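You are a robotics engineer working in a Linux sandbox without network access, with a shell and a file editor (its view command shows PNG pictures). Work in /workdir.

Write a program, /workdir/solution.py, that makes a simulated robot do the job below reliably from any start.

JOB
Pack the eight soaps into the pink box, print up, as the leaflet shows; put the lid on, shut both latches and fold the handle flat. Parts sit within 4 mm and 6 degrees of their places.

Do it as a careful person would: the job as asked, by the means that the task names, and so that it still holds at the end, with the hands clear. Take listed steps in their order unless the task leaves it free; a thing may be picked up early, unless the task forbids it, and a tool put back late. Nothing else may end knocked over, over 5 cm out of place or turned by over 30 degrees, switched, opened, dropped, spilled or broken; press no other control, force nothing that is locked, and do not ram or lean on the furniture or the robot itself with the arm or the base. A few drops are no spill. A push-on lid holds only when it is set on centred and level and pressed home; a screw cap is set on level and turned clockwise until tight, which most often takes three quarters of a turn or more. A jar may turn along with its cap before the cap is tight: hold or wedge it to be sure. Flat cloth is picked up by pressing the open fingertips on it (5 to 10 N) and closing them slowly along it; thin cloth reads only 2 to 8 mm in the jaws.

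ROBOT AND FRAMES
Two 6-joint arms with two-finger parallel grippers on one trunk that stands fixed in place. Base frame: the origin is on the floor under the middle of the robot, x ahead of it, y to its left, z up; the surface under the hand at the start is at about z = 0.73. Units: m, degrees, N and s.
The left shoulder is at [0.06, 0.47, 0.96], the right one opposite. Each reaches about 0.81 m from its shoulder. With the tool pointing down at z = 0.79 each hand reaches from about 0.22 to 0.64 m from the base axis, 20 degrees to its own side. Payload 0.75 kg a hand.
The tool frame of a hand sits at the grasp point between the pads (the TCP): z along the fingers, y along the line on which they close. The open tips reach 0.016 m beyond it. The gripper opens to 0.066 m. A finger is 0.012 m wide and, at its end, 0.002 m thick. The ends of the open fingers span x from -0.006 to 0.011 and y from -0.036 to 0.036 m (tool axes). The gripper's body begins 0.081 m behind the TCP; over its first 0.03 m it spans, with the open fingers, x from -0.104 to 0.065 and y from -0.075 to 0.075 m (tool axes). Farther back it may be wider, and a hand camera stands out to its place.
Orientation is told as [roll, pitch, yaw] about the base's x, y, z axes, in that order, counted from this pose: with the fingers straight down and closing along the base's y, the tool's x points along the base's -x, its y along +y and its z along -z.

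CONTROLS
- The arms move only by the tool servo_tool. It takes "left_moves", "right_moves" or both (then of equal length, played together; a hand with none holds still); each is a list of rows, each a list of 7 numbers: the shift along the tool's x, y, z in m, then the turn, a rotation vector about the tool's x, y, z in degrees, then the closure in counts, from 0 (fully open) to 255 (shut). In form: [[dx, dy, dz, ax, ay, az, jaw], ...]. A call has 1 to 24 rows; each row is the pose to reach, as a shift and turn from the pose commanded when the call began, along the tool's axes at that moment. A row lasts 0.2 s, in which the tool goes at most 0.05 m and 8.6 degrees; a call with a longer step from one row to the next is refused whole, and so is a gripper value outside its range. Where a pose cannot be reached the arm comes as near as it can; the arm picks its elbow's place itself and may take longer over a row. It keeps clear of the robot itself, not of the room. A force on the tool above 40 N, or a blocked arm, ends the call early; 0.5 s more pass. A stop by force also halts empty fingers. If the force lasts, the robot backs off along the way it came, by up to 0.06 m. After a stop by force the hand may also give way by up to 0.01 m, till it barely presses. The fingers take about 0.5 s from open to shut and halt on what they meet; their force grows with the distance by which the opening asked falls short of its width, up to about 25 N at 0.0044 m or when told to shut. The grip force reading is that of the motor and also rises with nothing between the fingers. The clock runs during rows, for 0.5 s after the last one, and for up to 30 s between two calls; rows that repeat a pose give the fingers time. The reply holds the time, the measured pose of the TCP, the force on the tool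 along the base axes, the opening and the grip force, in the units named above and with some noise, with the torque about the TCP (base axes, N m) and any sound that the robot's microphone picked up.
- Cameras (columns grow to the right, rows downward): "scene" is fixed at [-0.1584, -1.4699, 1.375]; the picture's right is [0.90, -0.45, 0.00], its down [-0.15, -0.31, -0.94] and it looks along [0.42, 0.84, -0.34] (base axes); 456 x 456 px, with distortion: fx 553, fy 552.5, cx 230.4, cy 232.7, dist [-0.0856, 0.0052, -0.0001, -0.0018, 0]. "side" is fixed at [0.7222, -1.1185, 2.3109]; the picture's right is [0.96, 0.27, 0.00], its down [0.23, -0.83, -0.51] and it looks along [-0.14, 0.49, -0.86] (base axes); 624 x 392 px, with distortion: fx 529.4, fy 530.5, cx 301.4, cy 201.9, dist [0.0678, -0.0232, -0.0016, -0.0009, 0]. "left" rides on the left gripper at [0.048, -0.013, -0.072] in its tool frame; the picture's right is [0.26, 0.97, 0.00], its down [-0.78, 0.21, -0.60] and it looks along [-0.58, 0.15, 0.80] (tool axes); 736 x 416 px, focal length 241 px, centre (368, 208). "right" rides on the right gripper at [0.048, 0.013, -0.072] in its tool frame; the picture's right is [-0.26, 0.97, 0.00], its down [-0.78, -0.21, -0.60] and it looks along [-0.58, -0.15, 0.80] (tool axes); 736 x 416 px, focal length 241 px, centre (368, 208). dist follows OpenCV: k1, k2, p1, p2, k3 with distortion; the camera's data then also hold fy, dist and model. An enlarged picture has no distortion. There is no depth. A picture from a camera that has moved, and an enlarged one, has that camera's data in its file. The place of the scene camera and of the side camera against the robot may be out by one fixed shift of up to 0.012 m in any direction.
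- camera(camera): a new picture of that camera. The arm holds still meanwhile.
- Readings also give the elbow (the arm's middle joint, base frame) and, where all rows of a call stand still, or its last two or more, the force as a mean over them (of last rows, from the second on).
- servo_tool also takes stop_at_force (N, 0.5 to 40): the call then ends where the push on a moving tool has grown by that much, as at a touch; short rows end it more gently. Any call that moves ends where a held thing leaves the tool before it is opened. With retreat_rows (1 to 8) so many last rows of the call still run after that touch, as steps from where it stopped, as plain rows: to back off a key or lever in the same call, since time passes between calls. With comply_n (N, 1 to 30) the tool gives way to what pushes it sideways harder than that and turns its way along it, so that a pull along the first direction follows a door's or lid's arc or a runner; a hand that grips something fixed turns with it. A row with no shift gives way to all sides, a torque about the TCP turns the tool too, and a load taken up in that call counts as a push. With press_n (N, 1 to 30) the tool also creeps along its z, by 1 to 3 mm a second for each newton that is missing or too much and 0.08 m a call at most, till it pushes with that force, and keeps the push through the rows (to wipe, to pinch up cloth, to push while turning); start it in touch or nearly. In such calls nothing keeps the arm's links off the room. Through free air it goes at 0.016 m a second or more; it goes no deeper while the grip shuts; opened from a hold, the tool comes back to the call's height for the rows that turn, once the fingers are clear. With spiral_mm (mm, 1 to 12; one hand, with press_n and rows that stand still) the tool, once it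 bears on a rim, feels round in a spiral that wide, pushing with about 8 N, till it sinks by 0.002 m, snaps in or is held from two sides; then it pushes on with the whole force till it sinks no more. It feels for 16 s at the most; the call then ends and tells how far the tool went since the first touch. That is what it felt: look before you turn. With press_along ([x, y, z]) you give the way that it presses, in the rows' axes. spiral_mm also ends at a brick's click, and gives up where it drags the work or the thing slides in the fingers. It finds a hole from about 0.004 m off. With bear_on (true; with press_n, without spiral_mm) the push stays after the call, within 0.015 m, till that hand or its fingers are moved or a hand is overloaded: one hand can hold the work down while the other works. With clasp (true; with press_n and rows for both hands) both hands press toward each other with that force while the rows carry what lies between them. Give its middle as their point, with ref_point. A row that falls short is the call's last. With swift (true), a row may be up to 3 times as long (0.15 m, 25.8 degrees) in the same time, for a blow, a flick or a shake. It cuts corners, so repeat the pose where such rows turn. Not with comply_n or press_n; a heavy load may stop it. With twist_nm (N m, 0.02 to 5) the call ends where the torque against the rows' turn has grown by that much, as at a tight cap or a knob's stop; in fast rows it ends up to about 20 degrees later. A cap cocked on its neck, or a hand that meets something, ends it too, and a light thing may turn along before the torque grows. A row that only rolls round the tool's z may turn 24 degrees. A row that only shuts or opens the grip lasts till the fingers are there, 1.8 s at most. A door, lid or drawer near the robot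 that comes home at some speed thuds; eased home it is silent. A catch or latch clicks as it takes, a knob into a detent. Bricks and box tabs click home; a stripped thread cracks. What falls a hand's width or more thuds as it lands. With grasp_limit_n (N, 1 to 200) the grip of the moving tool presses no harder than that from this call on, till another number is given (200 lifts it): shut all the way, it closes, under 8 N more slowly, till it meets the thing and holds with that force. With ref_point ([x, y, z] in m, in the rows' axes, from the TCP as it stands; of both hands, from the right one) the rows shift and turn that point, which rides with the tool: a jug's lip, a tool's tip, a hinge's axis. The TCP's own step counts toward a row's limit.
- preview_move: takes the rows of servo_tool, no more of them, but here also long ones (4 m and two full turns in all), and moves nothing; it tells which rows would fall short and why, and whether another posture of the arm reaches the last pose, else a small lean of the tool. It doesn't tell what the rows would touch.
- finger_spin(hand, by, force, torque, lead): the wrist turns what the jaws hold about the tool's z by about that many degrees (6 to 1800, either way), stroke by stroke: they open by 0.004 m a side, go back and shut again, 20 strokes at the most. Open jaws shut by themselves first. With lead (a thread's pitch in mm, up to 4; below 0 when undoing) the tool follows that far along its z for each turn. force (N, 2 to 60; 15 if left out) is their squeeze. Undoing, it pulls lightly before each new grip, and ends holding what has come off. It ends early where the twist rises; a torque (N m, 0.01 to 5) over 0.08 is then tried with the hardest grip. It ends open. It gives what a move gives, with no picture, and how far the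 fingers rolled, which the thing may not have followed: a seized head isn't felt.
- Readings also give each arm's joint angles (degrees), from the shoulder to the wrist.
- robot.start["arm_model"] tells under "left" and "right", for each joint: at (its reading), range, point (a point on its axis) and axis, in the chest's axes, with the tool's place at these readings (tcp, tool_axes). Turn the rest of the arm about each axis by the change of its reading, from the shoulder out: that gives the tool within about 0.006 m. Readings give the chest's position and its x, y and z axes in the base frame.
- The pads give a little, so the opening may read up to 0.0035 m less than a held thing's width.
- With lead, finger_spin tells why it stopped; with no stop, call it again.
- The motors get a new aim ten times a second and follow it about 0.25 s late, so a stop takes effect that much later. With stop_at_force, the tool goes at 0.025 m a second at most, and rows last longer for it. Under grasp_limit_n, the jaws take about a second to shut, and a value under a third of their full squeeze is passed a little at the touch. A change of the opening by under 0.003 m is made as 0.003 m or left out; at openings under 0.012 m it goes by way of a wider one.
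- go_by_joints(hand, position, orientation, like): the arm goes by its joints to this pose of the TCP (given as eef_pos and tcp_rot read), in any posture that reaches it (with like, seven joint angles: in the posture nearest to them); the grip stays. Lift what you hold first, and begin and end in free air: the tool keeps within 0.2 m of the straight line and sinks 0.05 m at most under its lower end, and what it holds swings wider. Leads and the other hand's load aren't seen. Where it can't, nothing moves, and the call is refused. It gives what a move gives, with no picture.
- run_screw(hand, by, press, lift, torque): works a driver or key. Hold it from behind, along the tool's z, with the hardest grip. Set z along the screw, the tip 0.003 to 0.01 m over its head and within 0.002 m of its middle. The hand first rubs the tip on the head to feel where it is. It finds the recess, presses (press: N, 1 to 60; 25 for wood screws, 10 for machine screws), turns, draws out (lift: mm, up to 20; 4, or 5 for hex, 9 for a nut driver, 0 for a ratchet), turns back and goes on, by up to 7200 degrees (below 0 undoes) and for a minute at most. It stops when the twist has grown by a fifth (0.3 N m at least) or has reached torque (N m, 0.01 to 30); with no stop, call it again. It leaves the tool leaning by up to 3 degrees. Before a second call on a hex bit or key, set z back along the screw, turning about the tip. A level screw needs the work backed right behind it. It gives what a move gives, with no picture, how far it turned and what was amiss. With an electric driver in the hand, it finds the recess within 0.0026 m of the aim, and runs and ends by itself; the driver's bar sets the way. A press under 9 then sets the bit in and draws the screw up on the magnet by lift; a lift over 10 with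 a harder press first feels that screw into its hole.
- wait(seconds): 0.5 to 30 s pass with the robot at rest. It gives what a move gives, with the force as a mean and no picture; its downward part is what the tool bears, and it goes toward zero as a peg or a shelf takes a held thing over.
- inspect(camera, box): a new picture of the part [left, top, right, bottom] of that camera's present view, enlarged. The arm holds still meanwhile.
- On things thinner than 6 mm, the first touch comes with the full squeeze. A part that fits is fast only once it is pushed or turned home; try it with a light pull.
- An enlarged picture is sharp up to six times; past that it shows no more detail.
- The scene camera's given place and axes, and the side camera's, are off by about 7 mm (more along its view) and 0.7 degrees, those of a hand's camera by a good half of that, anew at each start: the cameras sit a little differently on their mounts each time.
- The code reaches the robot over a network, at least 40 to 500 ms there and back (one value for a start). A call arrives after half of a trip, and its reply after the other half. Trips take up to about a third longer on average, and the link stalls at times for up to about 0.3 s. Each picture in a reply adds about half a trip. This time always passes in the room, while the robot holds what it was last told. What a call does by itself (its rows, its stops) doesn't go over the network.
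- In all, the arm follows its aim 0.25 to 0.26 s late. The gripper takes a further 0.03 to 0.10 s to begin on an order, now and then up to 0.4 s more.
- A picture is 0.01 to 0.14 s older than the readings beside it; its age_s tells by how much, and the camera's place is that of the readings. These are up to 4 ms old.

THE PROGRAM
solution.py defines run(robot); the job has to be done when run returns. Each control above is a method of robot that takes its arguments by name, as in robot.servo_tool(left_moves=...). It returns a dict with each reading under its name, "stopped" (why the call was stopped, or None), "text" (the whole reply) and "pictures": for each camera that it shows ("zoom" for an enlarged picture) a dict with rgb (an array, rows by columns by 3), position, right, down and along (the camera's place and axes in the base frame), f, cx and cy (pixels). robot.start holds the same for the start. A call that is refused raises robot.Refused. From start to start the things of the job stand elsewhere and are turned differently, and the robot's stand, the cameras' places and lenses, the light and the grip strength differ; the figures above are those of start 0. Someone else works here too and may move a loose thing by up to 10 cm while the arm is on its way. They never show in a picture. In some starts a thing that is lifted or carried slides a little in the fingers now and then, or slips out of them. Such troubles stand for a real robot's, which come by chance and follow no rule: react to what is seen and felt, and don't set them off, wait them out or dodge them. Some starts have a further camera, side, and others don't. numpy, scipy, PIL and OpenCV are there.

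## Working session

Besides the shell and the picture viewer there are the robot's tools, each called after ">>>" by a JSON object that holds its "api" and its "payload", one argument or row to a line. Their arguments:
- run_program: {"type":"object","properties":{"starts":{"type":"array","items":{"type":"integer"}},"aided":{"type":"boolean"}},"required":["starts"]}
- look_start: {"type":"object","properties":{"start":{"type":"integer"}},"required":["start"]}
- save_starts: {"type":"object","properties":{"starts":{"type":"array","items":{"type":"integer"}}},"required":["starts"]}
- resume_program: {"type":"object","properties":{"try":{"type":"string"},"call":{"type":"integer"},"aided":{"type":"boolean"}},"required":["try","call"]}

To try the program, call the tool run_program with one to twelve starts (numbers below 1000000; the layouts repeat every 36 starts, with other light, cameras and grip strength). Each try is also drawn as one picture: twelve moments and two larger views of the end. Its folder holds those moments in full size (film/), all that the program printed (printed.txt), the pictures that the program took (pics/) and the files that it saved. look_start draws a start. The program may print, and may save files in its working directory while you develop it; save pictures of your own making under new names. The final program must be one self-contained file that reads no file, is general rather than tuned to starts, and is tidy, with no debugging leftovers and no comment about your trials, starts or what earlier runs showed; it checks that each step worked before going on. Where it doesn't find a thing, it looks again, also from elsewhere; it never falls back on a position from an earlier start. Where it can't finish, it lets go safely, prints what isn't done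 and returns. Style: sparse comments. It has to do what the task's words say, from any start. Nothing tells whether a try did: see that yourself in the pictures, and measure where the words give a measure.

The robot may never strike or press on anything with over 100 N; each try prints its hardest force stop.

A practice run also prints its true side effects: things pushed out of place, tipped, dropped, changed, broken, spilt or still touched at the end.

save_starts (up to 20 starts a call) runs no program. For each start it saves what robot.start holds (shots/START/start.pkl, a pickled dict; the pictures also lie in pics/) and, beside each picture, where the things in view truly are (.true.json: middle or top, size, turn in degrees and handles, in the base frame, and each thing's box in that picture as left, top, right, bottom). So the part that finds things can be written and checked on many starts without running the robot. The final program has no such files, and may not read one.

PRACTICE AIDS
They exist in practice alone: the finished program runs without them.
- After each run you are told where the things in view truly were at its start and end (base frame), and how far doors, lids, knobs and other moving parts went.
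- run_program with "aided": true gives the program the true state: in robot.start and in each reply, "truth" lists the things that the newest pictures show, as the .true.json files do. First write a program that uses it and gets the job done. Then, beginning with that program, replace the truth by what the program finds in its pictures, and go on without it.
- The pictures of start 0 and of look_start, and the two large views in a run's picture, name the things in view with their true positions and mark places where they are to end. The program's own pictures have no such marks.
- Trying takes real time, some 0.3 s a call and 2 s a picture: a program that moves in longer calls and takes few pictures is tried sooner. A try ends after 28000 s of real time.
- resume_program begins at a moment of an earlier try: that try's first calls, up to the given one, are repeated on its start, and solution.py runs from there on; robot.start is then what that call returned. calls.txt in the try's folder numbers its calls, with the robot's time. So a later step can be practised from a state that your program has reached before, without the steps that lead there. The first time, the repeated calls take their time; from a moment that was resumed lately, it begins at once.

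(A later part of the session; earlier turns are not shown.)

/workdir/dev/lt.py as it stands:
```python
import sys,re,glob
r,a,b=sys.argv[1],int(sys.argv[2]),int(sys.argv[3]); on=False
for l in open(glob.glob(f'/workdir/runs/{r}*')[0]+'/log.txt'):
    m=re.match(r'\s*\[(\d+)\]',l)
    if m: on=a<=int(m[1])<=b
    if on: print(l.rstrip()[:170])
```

```bash
cd /workdir/dev; python lt.py 040_start427 480 620 | cut -c1-260 | head -220
```

```text
   [485] r sees b0.93 r0.88 c0.92 g0.90
   [488] r sees  lost:c
station False False
   [491] r sees c0.90
gap 0.0554 0.0
   [498] r sees   tip in cream [ -0.7  -0.2 -14.6] [-0.1 -0.4  0.2]
   [501] r sees   tip in cream [ -0.6  -0.2 -14.9] [-0.  -0.5  0.2]
placing [-1.  0.] 0.0054
   [505] r sees   tip in cream [ -0.8  -0.3 -14.6] [-0.3 -1.5  0.3]
settled [-0.8 -0.1  2.5] [-2.4 -1.4  0.9]
   [507] r sees c0.86
   [510] r sees b0.93 c0.91 g0.86 c0.92
PACKED 7 [-0.5  0.5] 0.2 true (array([ 0.5, -0.4,  0. ]), np.float64(1.0))
-- checkpoint 510 cpu 63 wall 910
   [512] r sees b0.92 c0.91 g0.86 c0.93 l1.00
   [515] r sees b0.98 c0.93 g0.94 c0.94
   [517] r sees
station False False
   [519] r sees
gap 0.0029 0.0
   [526] r sees   tip in lid [ 0.6  0.1 37.3] [   0.     1.1 -179.9]
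   [530] r sees   tip in lid [ 0.2  0.7 34.8] [  -0.    -0.5 -179.9]
   [537] r sees   tip in lid [ 0.2 -0.1 34.7] [   0.1   -0.6 -179.9]
   [542] r sees   tip in lid [ 0.7  4.4 34.3] [  -0.6    1.4 -179.9]
lid [ -1.1  -0.2 146.7] 2.3 [ 3.  -0.9 12.5] [([0.437, -0.247, 0.885], 96.0, 2), ([0.437, -0.239, 0.805], -84.0, 0)]
   [545] r sees   tip in lid [ 0.8  3.1 34.4] [  -0.4    1.8 -179.9]
   [552] r sees   tip in lid [ 0.8  1.6 34.3] [  -0.2    2.1 -179.9]
   [557] r sees   tip in lid [ 1.4  3.4 38.2] [  -0.6    4.4 -179.9]
lid [  4.4   3.7 142.5] 2.6 [ 4.4 -0.7 10.2] [([0.43, -0.253, 0.889], 97.0, 4), ([0.437, -0.239, 0.805], -84.0, 0)]
   [560] r sees   tip in lid [ 1.5  0.5 38.5] [  -0.1    5.  -179.9]
   [564] r sees   tip in lid [ 1.6  0.4 38.5] [  -0.1    5.1 -179.9]
   [568] r sees   tip in lid [ 2.   1.4 37.5] [  -0.3    7.1 -179.9]
lid [ -4.5  -1.3 142.2] 1.8 [ 0.7 -0.9  6.5] [([0.423, -0.245, 0.889], 96.0, 5), ([0.437, -0.239, 0.805], -84.0, 0)]
   [571] r sees   tip in lid [ 2.   1.3 37.3] [  -0.3    7.2 -179.8]
   [575] r sees   tip in lid [ 2.1  1.3 37.3] [  -0.3    7.3 -179.9]
   [580] r sees   tip in lid [ 2.2 -0.2 45.7] [  -0.2    7.9 -179.7]
lid [  0.2   7.2 133.4] 1.3 [1.7 0.  5.6] [([0.427, -0.249, 0.89], 96.0, 2), ([0.437, -0.239, 0.805], -84.0, 0)]
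-- checkpoint 582 cpu 65 wall 1014
lid rise 0.6 2.9 0.8651685393258427
   [586] r sees
   [588] r sees
   [590] r sees
Setback: the box is not where it was
   [593] r sees  lost:b
   [595] r sees  lost:b
   [597] r sees  lost:b
   [600] l sees  lost:b
   [602] l sees  lost:b
   [604] l sees  lost:b
   [606] l sees  lost:b
   [608] l sees  lost:b
   [610] l sees  lost:b
   [613] r sees  lost:b
   [615] r sees  lost:b
   [617] r sees  lost:b
   [619] r sees  lost:b
```

```bash
cd /workdir/dev; cat src/a_core.py src/c_world.py src/d_room.py src/e_arm.py
```

```text
"""Pack eight soaps into the pink box, put the lid on, shut the latches, fold the handle."""
import base64
import itertools

import cv2
import numpy as np
from scipy.spatial.transform import Rotation

# ---------------------------------------------------------------- poses (4 x 4, or stacks of them)

DEG = np.pi / 180
TABLE = 0.73


def pose(p=(0, 0, 0), R=np.eye(3)):
    p, R = np.asarray(p, float), np.asarray(R)
    T = np.zeros(np.broadcast_shapes(p.shape[:-1], R.shape[:-2]) + (4, 4))
    T[..., :3, :3], T[..., :3, 3], T[..., 3, 3] = R, p, 1
    return T


def shift(x=0.0, y=0.0, z=0.0):
    return pose(np.stack(np.broadcast_arrays(x, y, z), -1))


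def up(height):
    return shift(z=height)


def turn(axis, degrees):
    c, s = np.cos(degrees * DEG), np.sin(degrees * DEG)
    i, j = ((1, 2), (2, 0), (0, 1))['xyz'.index(axis)]
    T = np.tile(np.eye(4), np.shape(c) + (1, 1))
    T[..., i, i], T[..., i, j], T[..., j, i], T[..., j, j] = c, -s, s, c
    return T


def flat(x, y, yaw, z=TABLE):
    return shift(x, y, z) @ turn('z', yaw)


def inv(T):
    R = np.swapaxes(T[..., :3, :3], -1, -2)
    return pose(-(R @ T[..., :3, 3:])[..., 0], R)


def apply(T, points):
    return np.asarray(points) @ np.swapaxes(T[..., :3, :3], -1, -2) + T[..., None, :3, 3]


def from_twist(twist):
    """Shift in m, then rotation vector in radians."""
    return pose(twist[..., :3], Rotation.from_rotvec(twist[..., 3:]).as_matrix())


def to_twist(T):
    return np.concatenate([T[..., :3, 3], Rotation.from_matrix(T[..., :3, :3]).as_rotvec()], -1)


def adjoint(T):
    R = T[:3, :3]
    return np.block([[R, np.cross(T[:3, 3], R.T).T], [np.zeros((3, 3)), R]])


def between(A, B, parts):
    """Poses at these parts of the straight way from A to B."""
    return A @ from_twist(np.outer(parts, to_twist(inv(A) @ B)))


def yaw_of(T):
    return np.arctan2(T[..., 1, 0], T[..., 0, 0]) / DEG


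def tilt_of(T):
    return np.arccos(np.clip(T[..., 2, 2], -1, 1)) / DEG


def wrap(degrees, period=360):
    return (degrees + period / 2) % period - period / 2


def norm(v):
    return np.linalg.norm(v, axis=-1)


def unit(v):
    return v / (norm(v)[..., None] + 1e-12)


def spread(metres, degrees):
    return np.array([metres] * 3 + [degrees * DEG] * 3)


def grid(*axes):
    return np.stack(np.meshgrid(*axes, indexing='ij'), -1).reshape(-1, len(axes))


# ---------------------------------------------------------------- the robot

HANDS = ('right', 'left')
SHOULDER = {'left': np.array([0.06, 0.47, 0.96]), 'right': np.array([0.06, -0.47, 0.96])}
UPPER_ARM, FOREARM, HAND = 0.3059, 0.3, 0.2
# Joints: azimuth, upper arm elevation, elbow bend, forearm roll, wrist bend, wrist roll.
JOINT_LOW = np.array([-110, 8, 6, -170, 10, -171])
JOINT_HIGH = np.array([110, 135, 150, 170, 123, 171])
STIFFNESS = np.array([3.3, 3.3, 0.65, 0.65])  # N m a degree, from the upper arm to the wrist bend
DOWN = pose(R=np.diag([-1.0, 1.0, -1.0]))
TIP = shift(0.0035, 0, 0.0156)
OPEN = 0.066


def joint_frames(hand, q):
    T, frames = pose(SHOULDER[hand]), []
    angles = np.moveaxis(q * [1, -1, 1, 1, 1, 1], -1, 0)
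    for axis, angle, length in zip('zyyxyx', angles, (0, UPPER_ARM, FOREARM, 0, 0, HAND)):
        T = T @ turn(axis, angle)
        frames.append(T)
        T = T @ shift(length)
    return frames + [T @ turn('y', 90)]


def forward(hand, q):
    return joint_frames(hand, q)[-1]


def joints(hand, T):
    """Joint angles for a tool pose; beyond reach the elbow bend turns negative."""
    wrist = T[..., :3, 3] - HAND * T[..., :3, 2] - SHOULDER[hand]
    cos = (norm(wrist) ** 2 - UPPER_ARM ** 2 - FOREARM ** 2) / (2 * UPPER_ARM * FOREARM)
    bend = np.arccos(np.clip(cos, -1, 1))
    azimuth = np.arctan2(wrist[..., 1], wrist[..., 0]) / DEG
    rise = (np.arctan2(wrist[..., 2], norm(wrist[..., :2]))
            + np.arctan2(FOREARM * np.sin(bend), UPPER_ARM + FOREARM * np.cos(bend))) / DEG
    M = inv(turn('z', azimuth) @ turn('y', bend / DEG - rise)) @ T @ turn('y', -90)
    return np.stack([azimuth, rise, bend / DEG - 100 * np.maximum(cos - 1, 0),
                     np.arctan2(M[..., 1, 0], -M[..., 2, 0]) / DEG,
                     np.arccos(np.clip(M[..., 0, 0], -1, 1)) / DEG,
                     np.arctan2(M[..., 0, 1], M[..., 0, 2]) / DEG], -1)


def joint_margin(q):
    return np.minimum(q - JOINT_LOW, JOINT_HIGH - q).min(-1)


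def gravity_torques(hand, q, load):
    frames = joint_frames(hand, q)
    elbow, wrist, tool = (frames[i][..., :3, 3] for i in (2, 4, 6))
    gripper = (wrist + tool) / 2 - 0.01 * frames[6][..., :3, 0]
    torques = []
    for i, axis in ((1, 1), (2, 1), (3, 0), (4, 1)):
        masses = ((elbow, 1.0 * (i < 2)), (wrist, 1.0 * (i < 3)), (gripper, 0.9), (tool, load))
        moment = sum(mass * (place - frames[i][..., :3, 3]) for place, mass in masses)
        torques.append((np.cross(moment, [0, 0, -9.8]) * frames[i][..., :3, axis]).sum(-1))
    return np.stack(torques, -1) * [-1, 1, 1, 1]


def bearing_down(hand, q):
    """How far each joint's command has to lead it for the tool to press down with one newton."""
    extra = np.zeros(q.shape)
    extra[..., 1:5] = (gravity_torques(hand, q, 1 / 9.8) - gravity_torques(hand, q, 0)) / STIFFNESS
    return extra


def finger_points(gap, heights=(0, 0.01, 0.02, 0.035, 0.057, 0.067)):
    """Corners of one finger's cross-sections at these heights over its tip, in the tool frame."""
    return np.array([[x, gap / 2 + y, 0.0156 - h] for h in heights
                     for x in (-0.0011 - 0.38 * h, 0.0079 + 0.21 * h + 0.3 * max(h - 0.035, 0))
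                     for y in (0.09 * h, min(0.0023 + 0.42 * h, 0.028))])


# ---------------------------------------------------------------- the things

SOAP = {'red': np.array([0.113, 0.058, 0.035]), 'green': np.array([0.121, 0.060, 0.044]),
        'cream': np.array([0.113, 0.056, 0.030])}
NAMES = {kind: kind + ' soap' * (kind in SOAP) for kind in (*SOAP, 'box', 'lid', 'leaflet')}
MASS = {'red': 0.202, 'green': 0.28, 'cream': 0.165, 'lid': 0.2}

# The box's frame lies in the middle of its foot, the lid's in the middle of its lower edge,
# a soap's in the middle of its printed face; x runs along each. Outlines are half length,
# half width and corner radius.
BOX_HEIGHT, BOX_FLOOR, SKIRT = 0.15, 0.003, 0.0157
RIM_OUT, RIM_IN = np.array([0.1462, 0.095, 0.0384]), np.array([0.1354, 0.084, 0.0287])
FOOT_OUT, FOOT_IN = np.array([0.1157, 0.0666, 0.021]), np.array([0.1141, 0.0647, 0.019])
BRACKET = np.array([0.1606, 0.0459, 0.137])
LID_OUT, LID_SEAT = np.array([0.1513, 0.1, 0.0425]), 0.139


def outline_distance(points, outline):
    q = np.abs(points[..., :2]) - outline[..., :2] + outline[..., 2:]
    return norm(np.maximum(q, 0)) + np.minimum(q.max(-1), 0) - outline[..., 2]


def outline_points(outline, z, along=18, across=8, corner=5):
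    """Points and outward normals round a rounded rectangle."""
    a, b, r = outline
    angles = (np.arange(4 * corner) + 0.5) / corner * np.pi / 2
    rows = [[np.sign(c) * (a - r) + r * c, np.sign(s) * (b - r) + r * s, z, c, s, 0]
            for c, s in zip(np.cos(angles), np.sin(angles))]
    for s in (1, -1):
        rows += [[t * (a - r), s * b, z, 0, s, 0] for t in np.linspace(-1, 1, along)]
        rows += [[s * a, t * (b - r), z, s, 0, 0] for t in np.linspace(-1, 1, across)]
    return np.hsplit(np.array(rows), 2)


# ---------------------------------------------------------------- where things and hands truly are

# An arm's errors: joint offsets, sag under gravity, the tool's and the shoulder's seat, and a
# part that wanders with the posture.
ERROR_SPREAD = np.r_[1.5, 2, 2, 3, 3, 3.5, 0.15, 0.3, 1.5, 1.5,
                     spread(0.003, 1), spread(0.004, 0.4), spread(0.0007, 0.15)]
ERRORS = len(ERROR_SPREAD)


def true_tool(hand, q, error, load):
    bent = q + error[..., :6]
    bent[..., 1:5] += error[..., 6:10] * (gravity_torques(hand, q, load) + [10, -4, 0, 0])
    seat = pose(SHOULDER[hand]) @ from_twist(error[..., 16:22]) @ pose(-SHOULDER[hand])
    return seat @ forward(hand, bent) @ from_twist(error[..., 10:16] + error[..., 22:])


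class Thing:
    def __init__(self, kind, slots):
        self.kind, self.name, self.slots = kind, NAMES[kind], slots
        self.z = self.table_z = TABLE + (SOAP[kind][2] if kind in SOAP else 0)
        self.lean = self.slot = None
        self.found = self.known = self.packed = False


class Estimate:
    """A Kalman filter over both arms' errors and the place (x, y, yaw) of each thing."""

    def __init__(self):
        self.x, self.P = np.zeros(2 * ERRORS), np.diag(np.tile(ERROR_SPREAD, 2) ** 2)
        self.slots = {hand: np.arange(ERRORS) + i * ERRORS for i, hand in enumerate(HANDS)}
        self.last_joints = {hand: np.zeros(6) for hand in HANDS}

    def new_thing(self, kind):
        self.x, self.P = np.pad(self.x, (0, 3)), np.pad(self.P, (0, 3))
        return Thing(kind, np.arange(len(self.x) - 3, len(self.x)))

    def put(self, thing, T, z=None, doubt=(0.1, 0.1, 30)):
        self.x[thing.slots] = T[0, 3], T[1, 3], yaw_of(T)
        self.P[thing.slots] = self.P[:, thing.slots] = 0
        self.loosen(thing, doubt)
        thing.z, thing.lean = z or thing.z, None

    def loosen(self, thing, doubt):
        self.P[thing.slots, thing.slots] += np.square(doubt)

    def pose(self, thing):
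        level = flat(*self.x[thing.slots], thing.z)
        return level if thing.lean is None else level @ thing.lean

    def tool(self, hand, q, load):
        return true_tool(hand, q, self.x[self.slots[hand]], load)

    def joints(self, hand, T, load):
        """The joint readings at which the tool truly is at T."""
        aim = T
        for _ in range(4):
            q = joints(hand, aim)
            q[..., 2] = np.maximum(q[..., 2], 1)
            aim = forward(hand, q) @ inv(self.tool(hand, q, load)) @ T
        return joints(hand, aim)

    def follow(self, hand, q):
        kept = np.exp(-norm((q - self.last_joints[hand]) / [40, 40, 40, 80, 80, 120]))
        slots = self.slots[hand][-6:]
        self.x[slots] *= kept
        self.P[slots] *= kept
        self.P[:, slots] *= kept
        self.P[slots, slots] += (1 - kept ** 2) * ERROR_SPREAD[-6:] ** 2
        self.last_joints[hand] = q

    def doubt_arm(self, hand, doubt):
        slots = self.slots[hand][-6:]
        self.P[slots, slots] += doubt ** 2

    def update(self, thing, view, sighting, limit=35):
        """Takes in a sighting; False if it doesn't fit the thing lying level where it was."""
        slots = np.r_[self.slots[view.hand], thing.slots]
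        carry = adjoint(sighting.T)
        noise = (np.linalg.inv(sighting.information + np.diag(spread(0.1, 30) ** -2))
                 + carry * spread(0.0004, 0.4 if thing.kind in SOAP else 0.1) ** 2 @ carry.T)
        x, step = self.x, 1e-5
        for _ in range(4):
            trial = x[slots] + step * np.eye(len(slots) + 1)[:, 1:]
            camera = true_tool(view.hand, view.q, trial[:, :ERRORS], view.load) @ view.mount
            miss = to_twist(sighting.T @ inv(flat(*trial[:, ERRORS:].T, thing.z)) @ camera)
            H = (miss[0] - miss[1:]).T / step
            news = miss[0] + H @ (x - self.x)[slots]
            shared = self.P[:, slots] @ H.T
            trust = np.linalg.inv(H @ shared[slots] + noise)
            x = self.x + shared @ trust @ news
        self.surprise = news @ trust @ news  # DEBUG
        if news @ trust @ news > limit:
            return False
        self.x, self.P = x, self.P - shared @ trust @ shared.T
        self.P = (self.P + self.P.T) / 2
        return True


# ---------------------------------------------------------------- clearances

# Each thing as upright prisms: half length, half width, corner radius, bottom, top.
PRISMS = {kind: [(length / 2 + 0.004, width / 2, 0.002, -height, 0)] for kind, (length, width, height) in SOAP.items()}
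PRISMS['lid'] = [(*LID_OUT, 0, 0.021), (0.161, 0.038, 0, 0, 0.018), (0.058, 0.005, 0, 0, 0.057)]
PRISMS['box'] = [(0.123, 0.073, 0.026, 0, 0.048), (0.134, 0.083, 0.032, 0.055, 0.13), (*RIM_OUT, 0.132, BOX_HEIGHT),
                 (0.165, 0.046, 0, 0.095, 0.14)]
PRISMS['leaflet'] = [(0.08, 0.215, 0, 0, 0.3)]
LEANING = turn('y', 27) @ shift(0.08)


def prism_points(a, b, r, bottom, top):
    ring = outline_points((a, b, r), 0, int(2 * a / 0.03) + 2, int(2 * b / 0.03) + 2, 2 if r > 0.01 else 1)[0]
    inner = grid(*(np.linspace(-c, c, int(2 * c / 0.05) + 2)[1:-1] for c in (a, b)), [bottom])
    return np.vstack([ring + [0, 0, bottom], ring + [0, 0, top], inner])


BODY = {kind: np.vstack([prism_points(*prism) for prism in prisms]) for kind, prisms in PRISMS.items()}
# With what the box overhangs, and the room that the lid needs to be lifted.
SPACE = {**BODY, 'box': np.vstack([BODY['box'], BODY['box'][BODY['box'][:, 2] > 0.135] * [1, 1, 0.1]]),
         'lid': np.vstack([BODY['lid'], prism_points(0.161, 0.038, 0, 0.1, 0.135), prism_points(*LID_OUT, 0.1, 0.135)])}


def gripper_points(gap):
    # Lower edges of the finger rail and of the two cameras: x, y and height over the tips.
    edges = (((-0.018, 0.02, 0.09), (-0.018, 0.075, 0.09), 5), ((0.018, 0.02, 0.09), (0.018, 0.075, 0.09), 5),
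             ((0.018, 0.075, 0.115), (-0.018, 0.075, 0.115), 2), ((0.05, 0.016, 0.089), (0.065, 0.016, 0.101), 2),
             ((0.065, 0.016, 0.115), (0.065, 0.016, 0.13), 2), ((-0.102, 0.022, 0.111), (-0.06, 0.022, 0.131), 5),
             ((-0.111, 0.022, 0.132), (-0.09, 0.022, 0.155), 2), ((0.032, 0.025, 0.14), (0.032, 0.025, 0.26), 4),
             ((-0.032, 0.025, 0.16), (-0.032, 0.025, 0.26), 3))
    body = np.vstack([np.linspace(*edge) for edge in edges]) * [1, 1, -1] + [0, 0, TIP[2, 3]]
    half = np.vstack([finger_points(gap), body])
    return np.vstack([half, half * [1, -1, 1]])


def gaps(layout, points):
    """The least distance of each cloud of points to each thing of a layout {thing: pose}."""
    result = []
    for thing, T in layout.items():
        local = apply(inv(T), points)
        least = 1.0
        for *outline, bottom, top in PRISMS[thing.kind]:
            out = outline_distance(local, np.array(outline))
            over = np.maximum(bottom - local[..., 2], local[..., 2] - top)
            distance = np.hypot(np.maximum(out, 0), np.maximum(over, 0)) + np.minimum(np.maximum(out, over), 0)
            least = np.minimum(least, distance.min(-1))
        result.append(least)
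    return np.stack(result, -1)


def body_gap(hand, q, points):
    """The least distance of the tool's points to the two steps round the robot's base that it keeps out of."""
    x, _, z = np.moveaxis(apply(forward(hand, q), points), -1, 0)
    return np.minimum(np.maximum(x - 0.17, z - 0.84), np.maximum(x - 0.15, z - 0.92)).min(-1)


def wall_gap(points):
    """The least distance to the walls of each cloud of points that reaches into the box, in the box's frame."""
    height = np.minimum(points[..., 2:] / BOX_HEIGHT, 1)
    inside = -outline_distance(points, FOOT_IN + height * (RIM_IN - FOOT_IN))
    over = points[..., 2] - BOX_HEIGHT
    return np.where((inside > 0) & (over > 0), np.hypot(inside, over), np.maximum(inside, over)).min(-1)


def without(layout, *things):
    return {thing: T for thing, T in layout.items() if thing not in things}


def grip_pose(tilt, offset=0.0, depth=0.014):
    """The tool in a thing's frame: tips this far along x and under the top, pointing toward x by tilt."""
    return shift(offset, 0, -depth) @ turn('y', -tilt) @ DOWN @ inv(TIP)


# ---------------------------------------------------------------- moving an arm

# How far each joint's command has to lead it, going up and going down, and how much that varies.
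LEAD = np.array([[0.2, 1.6, 0.5, 0.1, 0.2, 0.4], [-0.2, -0.6, -0.4, -0.5, -0.3, -0.1]])
LEAD_RANGE = np.array([1.1, 1.5, 1.3, 1.5, 1.0, 1.3])


class Setback(Exception):
    """A step didn't work, or found things changed."""


def camera_mount(hand):
    side = 1 if hand == 'right' else -1
    axes = [[-0.256 * side, 0.9667, 0], [-0.7758, -0.2054 * side, -0.5966], [-0.5768, -0.1528 * side, 0.8025]]
    return pose((0.0483, 0.0129 * side, -0.0722), Rotation.from_matrix(np.transpose(axes)).as_matrix())


def camera_place(picture):
    return pose(picture['position'], np.c_[picture['right'], picture['down'], picture['along']])


class Arm:
    def __init__(self, robot, hand, estimate):
        self.robot, self.hand, self.estimate = robot, hand, estimate
        self.mount, self.balance = camera_mount(hand), 1.0
        self.held, self.grasp, self.opening, self.clicked = None, None, OPEN, False
        self.lead, self.adrift = LEAD.copy(), False
        self.read(robot.start)
        self.command, self.learnt_at, self.given_mount = self.q, self.q, camera_mount(hand)
        self.given_mount[:, 3] = (inv(forward(hand, self.q)) @ camera_place(robot.start['pictures'][hand]))[:, 3]

    @property
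    def load(self):
        return MASS[self.held.kind] if self.held else 0.0

    @property
    def tool(self):
        return self.estimate.tool(self.hand, self.q, self.load)

    @property
    def pressed(self):
        return norm(self.force) > 15

    def joints_for(self, T):
        return self.estimate.joints(self.hand, T, self.load)

    def points(self):
        own = gripper_points(self.gap)
        return np.vstack([own, apply(self.grasp, BODY[self.held.kind])]) if self.held else own

    def room(self, T, layout):
        """The least distance of the hand at T to the things and to the robot's body."""
        return min(gaps(layout, apply(T, self.points())).min(), body_gap(self.hand, self.joints_for(T), self.points()))

    def read(self, reply):
        R = Rotation.from_euler('xyz', reply[self.hand + '_tcp_rot'], degrees=True).as_matrix()
        self.q = joints(self.hand, pose(reply[self.hand + '_eef_pos'], R @ DOWN[:3, :3]))
        self.gap, self.posture = reply[self.hand + '_finger_gap'], reply[self.hand + '_joint angles']
        self.force = np.array(reply[self.hand + '_contact_force'])
        self.clicked |= 'click' in reply.get('text', '')
        self.adrift |= 'out of reach' in reply.get('text', '')

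    def play(self, commands, **options):
        """Runs through these commanded joint angles, one a row."""
        jaw = float(np.clip(255 * (1 - self.opening / OPEN), 0, 255))
        for first in range(0, len(commands), 24):
            part = np.array(commands[first:first + 24])
            steps = to_twist(inv(forward(self.hand, self.command)) @ forward(self.hand, part)) / spread(1, 1)
            reply = self.robot.servo_tool(**{self.hand + '_moves': [[*map(float, s), jaw] for s in steps]}, **options)
            self.read(reply)
            self.command = part[-1]
            if reply['stopped'] or np.abs(self.command - self.q).max() > 25:
                self.command, self.adrift = self.q, True
                raise Setback(reply['stopped'] or f'the {self.hand} arm does not follow')

    def take_bearings(self):
        """Rows count from the commanded pose, which is no longer known once a row has fallen short or stopped."""
        T = forward(self.hand, self.q)
        angles = Rotation.from_matrix((T @ DOWN)[:3, :3]).as_euler('xyz', degrees=True)
        self.command, self.adrift = self.q, False
        self.read(self.robot.go_by_joints(hand=self.hand, position=T[:3, 3].tolist(), orientation=angles.tolist(),
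                                          like=list(self.posture)))

    def rows(self, corners, step, dwell=False):
        """Rows through these joint angles that ease in and out of each."""
        rows, corners = [], np.clip(corners, JOINT_LOW + [0, 1, 0, 0, 0, 0], JOINT_HIGH + 2)
        for a, b in zip([self.command, *corners], corners):
            for n in itertools.count(1):
                parts = np.linspace(0, 1, n + 1)
                way = a + np.outer(0.3 * parts + 0.35 * (1 - np.cos(np.pi * parts)), b - a)
                T = forward(self.hand, way)
                moves = to_twist(inv(T[:-1]) @ T[1:])
                if norm(moves[:, :3]).max() < step and norm(moves[:, 3:]).max() < min(8, 250 * step) * DEG:
                    break
            rows += list(way[1:]) + [b] * dwell
        return rows + [b] * (not dwell)

    def go(self, way, step=0.02, learn=True, dwell=False):
        """Moves through these joint readings, leading each joint by what its friction takes."""
        way, commands = [self.q, *way], [self.command]
        for a, b in zip(way, way[1:]):
            lead = np.where(np.abs(b - a) > 0.06, np.where(b > a, *self.lead), commands[-1] - b)
            commands.append(b + lead)
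        self.play(self.rows(commands[1:], step, dwell))
        if learn and not (self.pressed or self.adrift):
            change = way[-1] - way[-2]
            correction = 0.8 * (self.command - self.q - np.where(change > 0, *self.lead))
            used = np.array([change > 0.06, change < -0.06])
            # Far from where they were learnt, both leads of a joint are off alike.
            self.lead += correction * (used | (used.any(0) & (np.abs(self.q - self.learnt_at).max() > 12)))
            self.lead, self.learnt_at = np.clip(self.lead, LEAD - LEAD_RANGE, LEAD + LEAD_RANGE), self.q

    def press(self, T, force):
        """Moves to a pose on a surface, bearing down on it with this force."""
        q = self.joints_for(T)
        extra = force * bearing_down(self.hand, q)
        rising = np.where(np.abs(q - self.q) > 1, q > self.q, extra > 0)
        self.play(self.rows([q + extra + np.where(rising, *self.lead)], 0.01))

    def line(self, *targets, step=0.02, learn=False):
        """Moves straight to each of these true poses in turn."""
        way = []
        for a, b in zip([self.tool, *targets], targets):
            count = int(norm(a[:3, 3] - b[:3, 3]) / 0.04) + 1
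            way += list(self.joints_for(between(a, b, np.arange(1, count + 1) / count)))
        if joint_margin(np.array(way)).min() < -3:
            raise Setback(f'the {self.hand} arm cannot reach')
        self.go(way, step, learn)

    def miss(self, T, point=TIP):
        """How far this point of the tool is from where it would be at T, in base axes."""
        return (self.tool @ point)[:3, 3] - (T @ point)[:3, 3]

    def settle(self, T, point=TIP, across=0.0008, upright=0.003, tries=6):
        """Brings a point of the tool onto its place; the other joints make up for the sticky shoulder."""
        for _ in range(tries):
            miss, turned = self.miss(T, point), norm(to_twist(inv(T) @ self.tool)[3:]) / DEG
            if norm(miss[:2]) < across and abs(miss[2]) < upright and turned < 1.2:
                return True
            if self.pressed:
                break
            wanted = self.joints_for(T)
            at = self.estimate.tool(self.hand, wanted + np.eye(7)[:, 1:] * 0.01, self.load) @ point
            J = np.c_[at[1:, :3, 3] - at[0, :3, 3], to_twist(inv(at[0]) @ at[1:])[:, 3:]].T / 0.01
            J /= np.array([across, across, upright, *[1.2 * DEG] * 3])[:, None]
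            error, best = self.q - wanted, None
            for free in itertools.product((False, True), repeat=6):
                free, left = np.array(free), error.copy()
                if free.any():
                    left[free] = -np.linalg.lstsq(J[:, free], J[:, ~free] @ error[~free], rcond=None)[0]
                scatter = norm(J.T) * [0.05, 0.25, 0.12, 0.15, 0.12, 0.15] * free
                cost = norm(J @ left) ** 2 + norm(scatter) ** 2
                if best is None or cost < best[0]:
                    best = cost, wanted + left
            if np.abs(best[1] - self.q).max() <= 0.06:
                break
            self.go([best[1]])
        return norm(self.miss(T, point)[:2]) < 2 * across

    def raised(self, q, height):
        """The posture with the tool that much higher, drawn in as far as the arm's length demands."""
        T = forward(self.hand, q)
        wrist = T[:3, 3] - HAND * T[:3, 2] - SHOULDER[self.hand]
        height = min(height, 0.5 - wrist[2])
        if height <= 0:
            return q
        beyond = max(norm(wrist[:2]) - np.sqrt(0.595 ** 2 - (wrist[2] + height) ** 2), 0)
        return np.clip(joints(self.hand, shift(*-beyond * unit(wrist[:2]), height) @ T), JOINT_LOW, JOINT_HIGH)

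    def travel(self, T, layout):
        """Goes to T by the lowest way that clears the things of the layout."""
        goal, points, best = self.joints_for(T), self.points(), None
        if joint_margin(goal) < -3:
            raise Setback(f'the {self.hand} arm cannot reach')
        for rise, fall in sorted(itertools.product((0, 0.03, 0.06, 0.1, 0.14, 0.19, 0.25), repeat=2), key=sum):
            corners = [self.q, self.raised(self.q, rise), self.raised(goal, fall), goal]
            legs = list(zip(corners, corners[1:]))
            way = np.vstack([np.linspace(a, b, int(np.abs(b - a).max() / 2.5) + 2) for a, b in legs])
            tools = self.estimate.tool(self.hand, way, self.load)
            clouds = apply(tools, points)
            room = np.c_[gaps(layout, clouds), clouds[..., 2].min(1) - TABLE, body_gap(self.hand, way, points)]
            need = 0.025
            for end in (0, -1):
                away = norm(clouds - clouds[end])[:, ::8].max(1) - np.abs(tools[:, 2, 3] - tools[end, 2, 3])
                need = np.minimum(need, room[end] - 0.002 + 0.3 * np.maximum(away - 0.03, 0)[:, None])
            slack = (room - need).min()
            if best is None or slack > best[0]:
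                best = slack, [b for a, b in legs if b is not a]
            if slack >= 0:
                break
        if best[0] < -0.02:
            raise Setback(f'the {self.hand} arm finds no clear way')
        if self.adrift:
            self.take_bearings()
        self.go(best[1], 0.03 if self.held else 0.045, dwell=True)

    def fingers(self, opening, **options):
        self.opening = opening
        self.play([self.command] * 3, **options)

    def picture(self):
        for _ in range(3):
            before = self.tool
            picture = self.robot.camera(camera=self.hand)['pictures'][self.hand]
            self.q = joints(self.hand, camera_place(picture) @ inv(self.given_mount))
            if (np.abs(to_twist(inv(before) @ self.tool)) < spread(0.0007, 0.2)).all():
                break
        view = View(picture, self.balance)
        view.hand, view.q, view.load, view.mount = self.hand, self.q, self.load, self.mount
        self.estimate.follow(self.hand, self.q)
        return view
```

```bash
cd /workdir/dev; cat src/g_look.py src/k_run.py
```

```text
# ---------------------------------------------------------------- looking

EDGES = {'box': box_edges, 'lid': lid_edges, 'closed': closed_edges}
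# What a thing looks like from above: its colour, its half sizes and their height in its frame.
TOPS = {'box': ('box', RIM_OUT[:2], 0.14), 'lid': ('lid', LID_OUT[:2], 0.013), 'closed': ('lid', LID_OUT[:2], 0.152),
        **{kind: (kind, size[:2] / 2, 0) for kind, size in SOAP.items()}}
FACE = {kind: grid(np.linspace(-0.42, 0.42, 6) * size[0], np.linspace(-0.4, 0.4, 3) * size[1], [0])
        for kind, size in SOAP.items()}
FACE['box'], FACE['lid'] = outline_points(RIM_OUT, BOX_HEIGHT, 5, 3, 1)[0], outline_points(LID_OUT, 0.013, 5, 3, 1)[0]
LEAST_PART = {'box': 0.2, 'lid': 0.4, 'red': 0.4, 'green': 0.4, 'cream': 0.4}
CLEAR_RAY = (0, -0.47, 1)
PARKED = {'left': flat(0.3, 0.42, -10, 1.04) @ DOWN, 'right': flat(0.3, -0.55, 0, 1.04) @ DOWN}
SQUARE = {'left': [-15, -35], 'right': [15, 35]}
LOOKOUTS = (('left', 0.27, 0.22), ('left', 0.42, 0.2), ('left', 0.58, 0.2),
            ('right', 0.3, -0.15), ('right', 0.47, -0.1), ('right', 0.64, -0.2),
            ('right', 0.6, -0.6), ('right', 0.45, -0.65), ('right', 0.3, -0.62))
LEAFLET_LOOKOUTS = ((0.58, 0.18, [-15, 0]), (0.66, 0.1, [-25]), (0.62, 0.32, [0, 15]), (0.6, 0.0, [-40, -25]))
# Until the leaflet has been seen, the arms keep out of the far left of the table.
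FAR_LEFT = flat(0.6, 0.16, 0)


class Scene:
    """The things on the table and the means to keep track of them."""

    def __init__(self, robot):
        self.robot, self.estimate = robot, Estimate()
        self.arms = {hand: Arm(robot, hand, self.estimate) for hand in HANDS}
        self.box, self.lid, self.leaflet = map(self.estimate.new_thing, ('box', 'lid', 'leaflet'))
        self.soaps = [self.estimate.new_thing(kind) for kind in ['red'] * 4 + ['green', 'cream'] * 2]
        self.things, self.pose = [self.box, self.lid, *self.soaps], self.estimate.pose
        self.front, self.busy, self.patches = 1.0, None, []
        self.surveyed = self.box_in_sight = False

    def held(self):
        return [arm.held for arm in self.arms.values() if arm.held]

    def loose(self):
        return [thing for thing in self.things if thing not in self.held() and not thing.packed]

    def over_box(self, point):
        return outline_distance(apply(inv(self.pose(self.box)), [point]), RIM_IN)[0] < 0

    def layout(self, *leave_out):
        layout = {thing: self.pose(thing) for thing in self.loose() if thing.found}
        if self.lid.packed:
            layout[self.lid] = up(LID_SEAT) @ self.pose(self.box)
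        layout[self.leaflet] = (self.pose(self.leaflet) if self.leaflet.found else FAR_LEFT) @ LEANING
        return without(layout, *leave_out)

    def shape(self, thing):
        return 'closed' if thing is self.box and self.lid.packed else thing.kind

    def take(self, hand):
        """The arm to work with, once the other is out of its way."""
        if self.busy != hand:
            other = self.arms['left' if hand == 'right' else 'right']
            other.travel(PARKED[other.hand], self.layout())
        self.busy = hand
        return self.arms[hand]

    def viewpoint(self, arm, point, distance, yaws=None, tilts=(-10, 3, 15, 28, 40), ray=CLEAR_RAY):
        away = point - SHOULDER[arm.hand]
        yaws = np.arctan2(away[1], away[0]) / DEG + np.array([0, 25, -25]) if yaws is None else yaws
        for more, tilt, yaw in itertools.product((0, 0.05, 0.1, 0.16), tilts, yaws):
            T = turn('z', yaw) @ turn('y', -tilt) @ DOWN
            T[:3, 3] = point - apply(T @ arm.mount, [unit(np.array(ray)) * (distance + more)])[0]
            q = arm.joints_for(T)
            if min(joint_margin(q), q[2] - 15) > 2 and arm.room(T, self.layout()) > 0.02:
                return T
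        raise Setback(f'the {arm.hand} arm has no place to look from')

    def look_at(self, arm, point, distance, *choices):
        arm.travel(self.viewpoint(arm, np.asarray(point), distance, *choices), self.layout())
        return self.observe(arm)

    def calibrate(self, arm, point):
        """Finds the camera's seat from the fingers in its picture, and its white balance from the table."""
        arm.travel(self.viewpoint(arm, np.array(point), 0.38), self.layout())
        fits, nominal = [], camera_mount(arm.hand)
        for opening in (0.042, OPEN, 0.05, 0.034, OPEN):
            arm.fingers(opening)
            view = arm.picture()
            sighting = see_fingers(view, nominal, arm.gap)
            if sighting and sighting.match > 0.7:
                fits.append(to_twist(inv(sighting.T @ nominal)))
            agreeing = [fit for fit in fits if norm((fit - fits[-1])[:3]) < 0.001]
            if len(agreeing) > 1 and opening == OPEN:
                arm.mount = nominal @ from_twist(np.mean(agreeing, 0))
                view.hide_fingers(arm.mount, arm.gap)
                table = inv(arm.tool @ arm.mount) @ flat(0.52, -0.22, 0)
                colours, seen = view.rectify(view.rgb, table, (125, 45), 0.01)
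                colours = colours[seen > 0] + 1
                grey = np.median(colours / colours.mean(1, keepdims=True), 0)
                arm.balance = arm.balance / grey
                return
        raise Setback(f'the {arm.hand} camera does not show its fingers clearly')

    def camera(self, view):
        return self.estimate.tool(view.hand, view.q, view.load) @ view.mount

    def visible(self, view, thing):
        """The part of a thing's upper face that this picture should show well."""
        camera, points = self.camera(view), apply(self.pose(thing), FACE[thing.kind])
        local, rays = apply(inv(camera), points), camera[:3, 3] - points
        steep, near = (0.55, 0.5) if thing.kind in SOAP else (0.42, 0.65)
        shown = ((sample(view.free, view.project(local)) > 0.99) & (local[:, 2] > 0.02)
                 & (unit(rays)[:, 2] > steep) & (norm(rays) < near))
        if thing.packed:
            above = [other for other in self.soaps if other.packed and other.known and other.z > thing.z + 0.02
                     and norm((self.pose(other) - self.pose(thing))[:2, 3]) < 0.045]
            line = points[:, None] + rays[:, None] * np.linspace(0, 1, 25)[:, None]
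            shown &= (wall_gap(apply(inv(self.pose(self.box)), line)) > 0) & (not above)
        return shown.mean()

    def box_moved(self, before):
        """Moves what is packed along with the box, whose two ends look alike."""
        if (inv(before) @ self.pose(self.box))[0, 0] < 0:
            self.estimate.x[self.box.slots[2]] += 180
        for soap in self.soaps:
            if soap.packed:
                self.estimate.put(soap, self.pose(self.box) @ inv(before) @ self.pose(soap), doubt=(0.005, 0.005, 2))

    def accept(self, view, thing, sighting):
        """Takes in a sighting of a thing: where it was, level at a new place, or propped up on something."""
        estimate, before, seen = self.estimate, self.pose(thing), self.camera(view) @ sighting.T
        if not (thing.known and thing.lean is None and estimate.update(thing, view, sighting)):
            saved = estimate.x.copy(), estimate.P.copy(), thing.lean
            estimate.put(thing, seen)
            if not estimate.update(thing, view, sighting):
                propped = 5 < tilt_of(seen) < 50 or (abs(seen[2, 3] - thing.z) > 0.012 and tilt_of(seen) < 50)
                if not (propped and thing.kind in SOAP and sighting.match > 0.75 and sighting.seen > 0.6):
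                    estimate.x, estimate.P, thing.lean = saved
                    return False
                thing.lean = inv(self.pose(thing)) @ seen
            if thing is self.box:
                self.box_moved(before)
        for other in self.soaps:
            # Two soaps can't lie in one place.
            if thing.kind in SOAP and norm((self.pose(other) - self.pose(thing))[:3, 3] * [1, 1, 1.5]) < 0.036:
                other.known &= other in self.held()
        thing.found = thing.known = True
        view.sightings[thing] = sighting
        return True

    def refresh(self, view, thing):
        T = inv(self.camera(view)) @ self.pose(thing)
        if thing.kind in SOAP:
            sighting = see_soap(view, thing.kind, T) or see_soap(view, thing.kind, T, 0.026, np.arange(-24, 25, 6))
        else:
            sighting = follow_outline(view, T, EDGES[self.shape(thing)])
            moved = sighting and norm((sighting.T - T)[:3, 3]) > 0.01
            if moved and sighting.match + sighting.seen / 2 < (0.88 if self.lid.packed else 1.03):
                return False
        return bool(sighting) and self.accept(view, thing, sighting)

    def glance(self, arm, thing, T):
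        """Looks at a thing from T, and from a little aside if glare or the fingers hide it there."""
        for aside in T @ pose([(0, 0, 0), (0.03, 0, -0.04), (0.02, 0.035, -0.075), (0.02, -0.035, -0.075)]):
            room, least = (arm.room(place, self.layout()) for place in (aside, T))
            if joint_margin(arm.joints_for(aside)) > -3 and room >= min(least, 0.015):
                arm.travel(aside, self.layout())
                if abs(arm.gap - arm.opening) > 0.004 and not arm.held:
                    arm.fingers(arm.opening)
                view = self.observe(arm)
                if thing in view.sightings or self.refresh(view, thing):
                    return view
        thing.known = False
        raise Setback(f'the {thing.name} is not where it was')

    def scan(self, view, things, z):
        """Searches a picture at this height for things of one kind that aren't where they were thought to be."""
        kind, shape, before = things[0].kind, self.shape(things[0]), self.camera(view)
        colour, half, top = TOPS[shape]
        blobs = find_blobs(view, before, colour, half, z + top, *((6, 0.012) if kind in SOAP else (2, 0.03)))
        self.patches += [(score, kind, (x, y)) for x, y, _, score in blobs if score > 0.3]
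        for x, y, yaw, _ in sorted(blobs, key=lambda blob: norm(blob[:2] - before[:2, 3]) * (kind in SOAP)):
            T = inv(before) @ flat(x, y, yaw, z)
            if kind in SOAP:
                sighting = see_soap(view, kind, T, 0.014, np.add.outer([0, 180], [-12, -6, 0, 6, 12]).ravel())
            else:
                sighting = see_outline(view, T, EDGES[shape], WIDE_SEARCH)
            if not sighting or sighting.seen < 0.5 or norm(sighting.T[:3, 3]) > 0.65:
                continue
            place = (self.camera(view) @ sighting.T)[:3, 3]
            if things[0].packed and not self.over_box(place):
                continue
            away = {thing: norm((self.pose(thing)[:3, 3] - place) * [1, 1, 2 * thing.packed]) for thing in things}
            options = ([thing for thing in things if thing.known and away[thing] < 0.045]
                       or [thing for thing in things if not thing.known])
            if options and min(options, key=away.get) not in view.sightings:
                self.accept(view, min(options, key=away.get), sighting)

    def observe(self, arm):
        """Takes a picture and brings all that it shows up to date."""
        view = arm.picture()
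        view.hide_fingers(arm.mount, arm.gap)
        view.sightings, view.grasp = {}, None
        if arm.held:
            kind, T = arm.held.kind, inv(arm.mount) @ arm.grasp
            if kind in SOAP:
                sighting = see_soap(view, kind, T, 0.01) or see_soap(view, kind, T @ shift(z=-0.008), 0.03)
            else:
                sighting = see_nearest(view, T, lid_edges)
                if sighting:
                    # Only the long edges show, so the lid is taken to hang from the same spot of its handle.
                    pinch = apply(inv(arm.mount), [[TIP[0, 3], 0, 0.002]])
                    sighting.T = sighting.T @ shift((apply(inv(sighting.T), pinch) - apply(inv(T), pinch))[0, 0])
            if sighting:
                arm.grasp = view.grasp = arm.mount @ sighting.T
            view.hide(apply(inv(arm.mount) @ arm.grasp, BODY[kind]), 5)
        self.check(view, [self.box])
        self.box_in_sight = self.box in view.sightings
        if not self.lid.packed:
            self.check(view, [soap for soap in self.soaps if soap.packed and self.box.known])
            free = view.free.copy()
            if self.box.known:
                view.hide(apply(inv(self.camera(view)) @ self.pose(self.box), BODY['box']), 2)
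            self.check(view, [thing for thing in self.loose() if thing is not self.box])
            view.free = free
        return view

    def check(self, view, things):
        for thing in things:
            if thing.known:
                self.estimate.loosen(thing, (0.0001, 0.0001, 0.03))
                part = 0.5 if self.shape(thing) == 'closed' else self.visible(view, thing)
                if part > LEAST_PART[thing.kind] and not self.refresh(view, thing) and not thing.packed:
                    thing.known = part < (0.6 if thing is self.box else 0.9)
        for lost in {thing.kind: thing for thing in things if not thing.known}.values():
            for rise in (0, 0.03, -0.03) if lost.packed else (0,):
                if not lost.known:
                    self.scan(view, [thing for thing in things if thing.kind == lost.kind], lost.z + rise)

    def find_leaflet(self, view):
        """The foot of the leaflet is where a wide bright sheet begins behind the bare table."""
        best, cell = (0.2, None), 0.005
        for yaw in np.arange(-12, 13, 2):
            T = flat(0.68, 0.16, yaw)
            bright, seen = view.rectify(colour_map(view, 'leaflet'), inv(self.camera(view)) @ T, (151, 81), cell)
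            kernel = np.pad(np.ones((84, 5), np.float32), ((0, 0), (5, 0)), constant_values=-1)
            kernel = np.pad(kernel, ((6, 6), (0, 0)))
            kernel[:6, 5:] = kernel[-6:, 5:] = -1
            score = cv2.filter2D((bright - 0.5) * seen, -1, kernel / 420, borderType=cv2.BORDER_CONSTANT)
            _, top, _, (column, row) = cv2.minMaxLoc(score)
            best = max(best, (top, T @ shift((column - 40.5) * cell, (row - 75) * cell)), key=lambda item: item[0])
        if best[1] is not None and best[0] > 0.4:
            self.estimate.put(self.leaflet, best[1])
            self.leaflet.found = True

    def look_round(self, thing, place, sides=3):
        """Looks for a thing of this kind at a place from one side after the other, since glare can hide it."""
        point = np.array([*place, thing.table_z + TOPS[self.shape(thing)][2]])
        hands = sorted(HANDS, key=lambda hand: norm(SHOULDER[hand] - point) - 0.1 * (hand == self.busy))
        missing = [other for other in self.things if other.kind == thing.kind and not other.known]
        for hand, tilts in [(hands[0], (0, 12, 25, 40)), (hands[0], (38, 25)), (hands[1], (10, 25, 40))][:sides]:
            try:
                T = self.viewpoint(self.arms[hand], point, 0.27 if thing.kind in SOAP else 0.33, None, tilts)
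            except Setback:
                continue
            self.take(hand).travel(T, self.layout())
            self.observe(self.arms[hand])
            if any(other.known for other in missing):
                return

    def unexplained(self, kinds, visited):
        """Patches of colour, best first, that lie at no known thing and have not been visited."""
        known = {thing: T for thing, T in self.layout().items() if thing.known or thing is self.leaflet}
        return [(kind, place) for _, kind, place in sorted(self.patches, reverse=True)
                if kind in kinds and 0.18 < place[0] < 0.75
                and all(norm(np.subtract(place, other)) > 0.06 for other in visited)
                and gaps(known, np.array([[*place, TABLE + 0.02]])).min() > 0.012]

    def search(self, things):
        """Looks for these things where they last were, at patches of their colour, and from all round."""
        for thing in things:
            if thing.found and not thing.known:
                self.look_round(thing, self.pose(thing)[:2, 3], 1)
        lookouts, visited = list(itertools.product((False, True), LOOKOUTS)), []
        while missing := {thing.kind: thing for thing in things if not thing.known}:
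            patches = self.unexplained(missing, visited)
            if patches and len(visited) < 3 + (2 * len(LOOKOUTS) - len(lookouts)) // 2:
                kind, place = patches[0]
                visited.append(place)
                self.look_round(missing[kind], place)
            elif lookouts:
                again, (hand, x, y) = lookouts.pop(0)
                yaws = None if again else SQUARE[hand]
                self.look_at(self.take(hand), (x + 0.06 * again, y, TABLE + 0.03), 0.36, yaws)
            else:
                raise Setback('not found: ' + ', '.join(thing.name for thing in missing.values()))
        if all(thing.known for thing in self.loose()):
            self.patches = []

    def survey(self):
        """Finds everything; seeing things from several postures also tells the arms' errors."""
        self.calibrate(self.take('right'), (0.42, -0.27, 0.82))
        self.observe(self.arms['right'])
        self.search([self.box])
        arm = self.take('right')
        for yaw in (-25, 60):
            self.look_at(arm, self.pose(self.box)[:3, 3] + [0, 0, BOX_HEIGHT], 0.25, [yaw, 20])
        self.look_at(arm, (0.48, -0.6, TABLE), 0.4)
        arm = self.take('left')
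        self.calibrate(arm, (0.42, 0.14, 0.78))
        # The soaps look alike, so the left arm takes its bearings from the box first.
        self.look_at(arm, (0.38, 0.0, TABLE + 0.03), 0.36, [-50])
        self.look_at(arm, (0.42, 0.14, 0.78), 0.38)
        self.look_at(arm, (0.27, 0.22, TABLE + 0.03), 0.36, SQUARE['left'])
        for x, y, yaws in LEAFLET_LOOKOUTS:
            if not self.leaflet.found:
                self.find_leaflet(self.look_at(arm, (x, y, TABLE + 0.03), 0.36, yaws))
        if not self.leaflet.found:
            raise Setback('not found: leaflet')
        self.search(self.loose())
        feet = [apply(self.pose(thing), prism_points(*PRISMS[thing.kind][0])) for thing in self.loose()]
        self.front = np.vstack(feet)[:, 0].min()
        self.surveyed = True


# ---------------------------------------------------------------- the job

class Job(Closing):
    def steps(self):
        """Each step's name, whether it is still to do, and the action that works on it."""
        return (('freeing the hands', any(arm.held for arm in self.arms.values()), self.recover),
                ('finding the things', not self.surveyed, self.survey),
                ('packing the soaps', not self.lid.packed and bool(self.unfinished_slots()), self.pack_next),
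                ('putting the lid on', not self.lid.packed, self.put_lid),
                ('seating the lid', not self.seated, self.check_lid),
                ('shutting the latches', bool(self.open_ends), self.shut_latch),
                ('folding the handle', not self.folded, self.fold_handle))

    def attempt(self, action):
        try:
            action()
            return True
        except (Setback, self.robot.Refused, ValueError, cv2.error) as setback:
            print('Setback:', setback)
            return False

    def work(self):
        setbacks = {}
        while max(setbacks.values(), default=0) < 10:
            name, action = next(((name, action) for name, to_do, action in self.steps() if to_do), (None, None))
            if not action:
                break
            if self.attempt(action):
                setbacks[name], self.attempted = 0, []
                checkpoint(self)  # DEBUG
            else:
                setbacks[name] = setbacks.get(name, 0) + 1
                self.attempt(self.recover)
        for arm in self.arms.values():
            if arm.held:
                self.attempt(lambda: self.let_go(arm))
            self.attempt(lambda: arm.travel(PARKED[arm.hand], self.layout()))
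        left = [name for name, to_do, _ in self.steps() if to_do]
        left += ['centring a ' + name for name in self.off_centre]
        print('Not done: ' + ', '.join(left) if left else 'The box is packed and shut.')


def run(robot):
    Job(robot).work()
```

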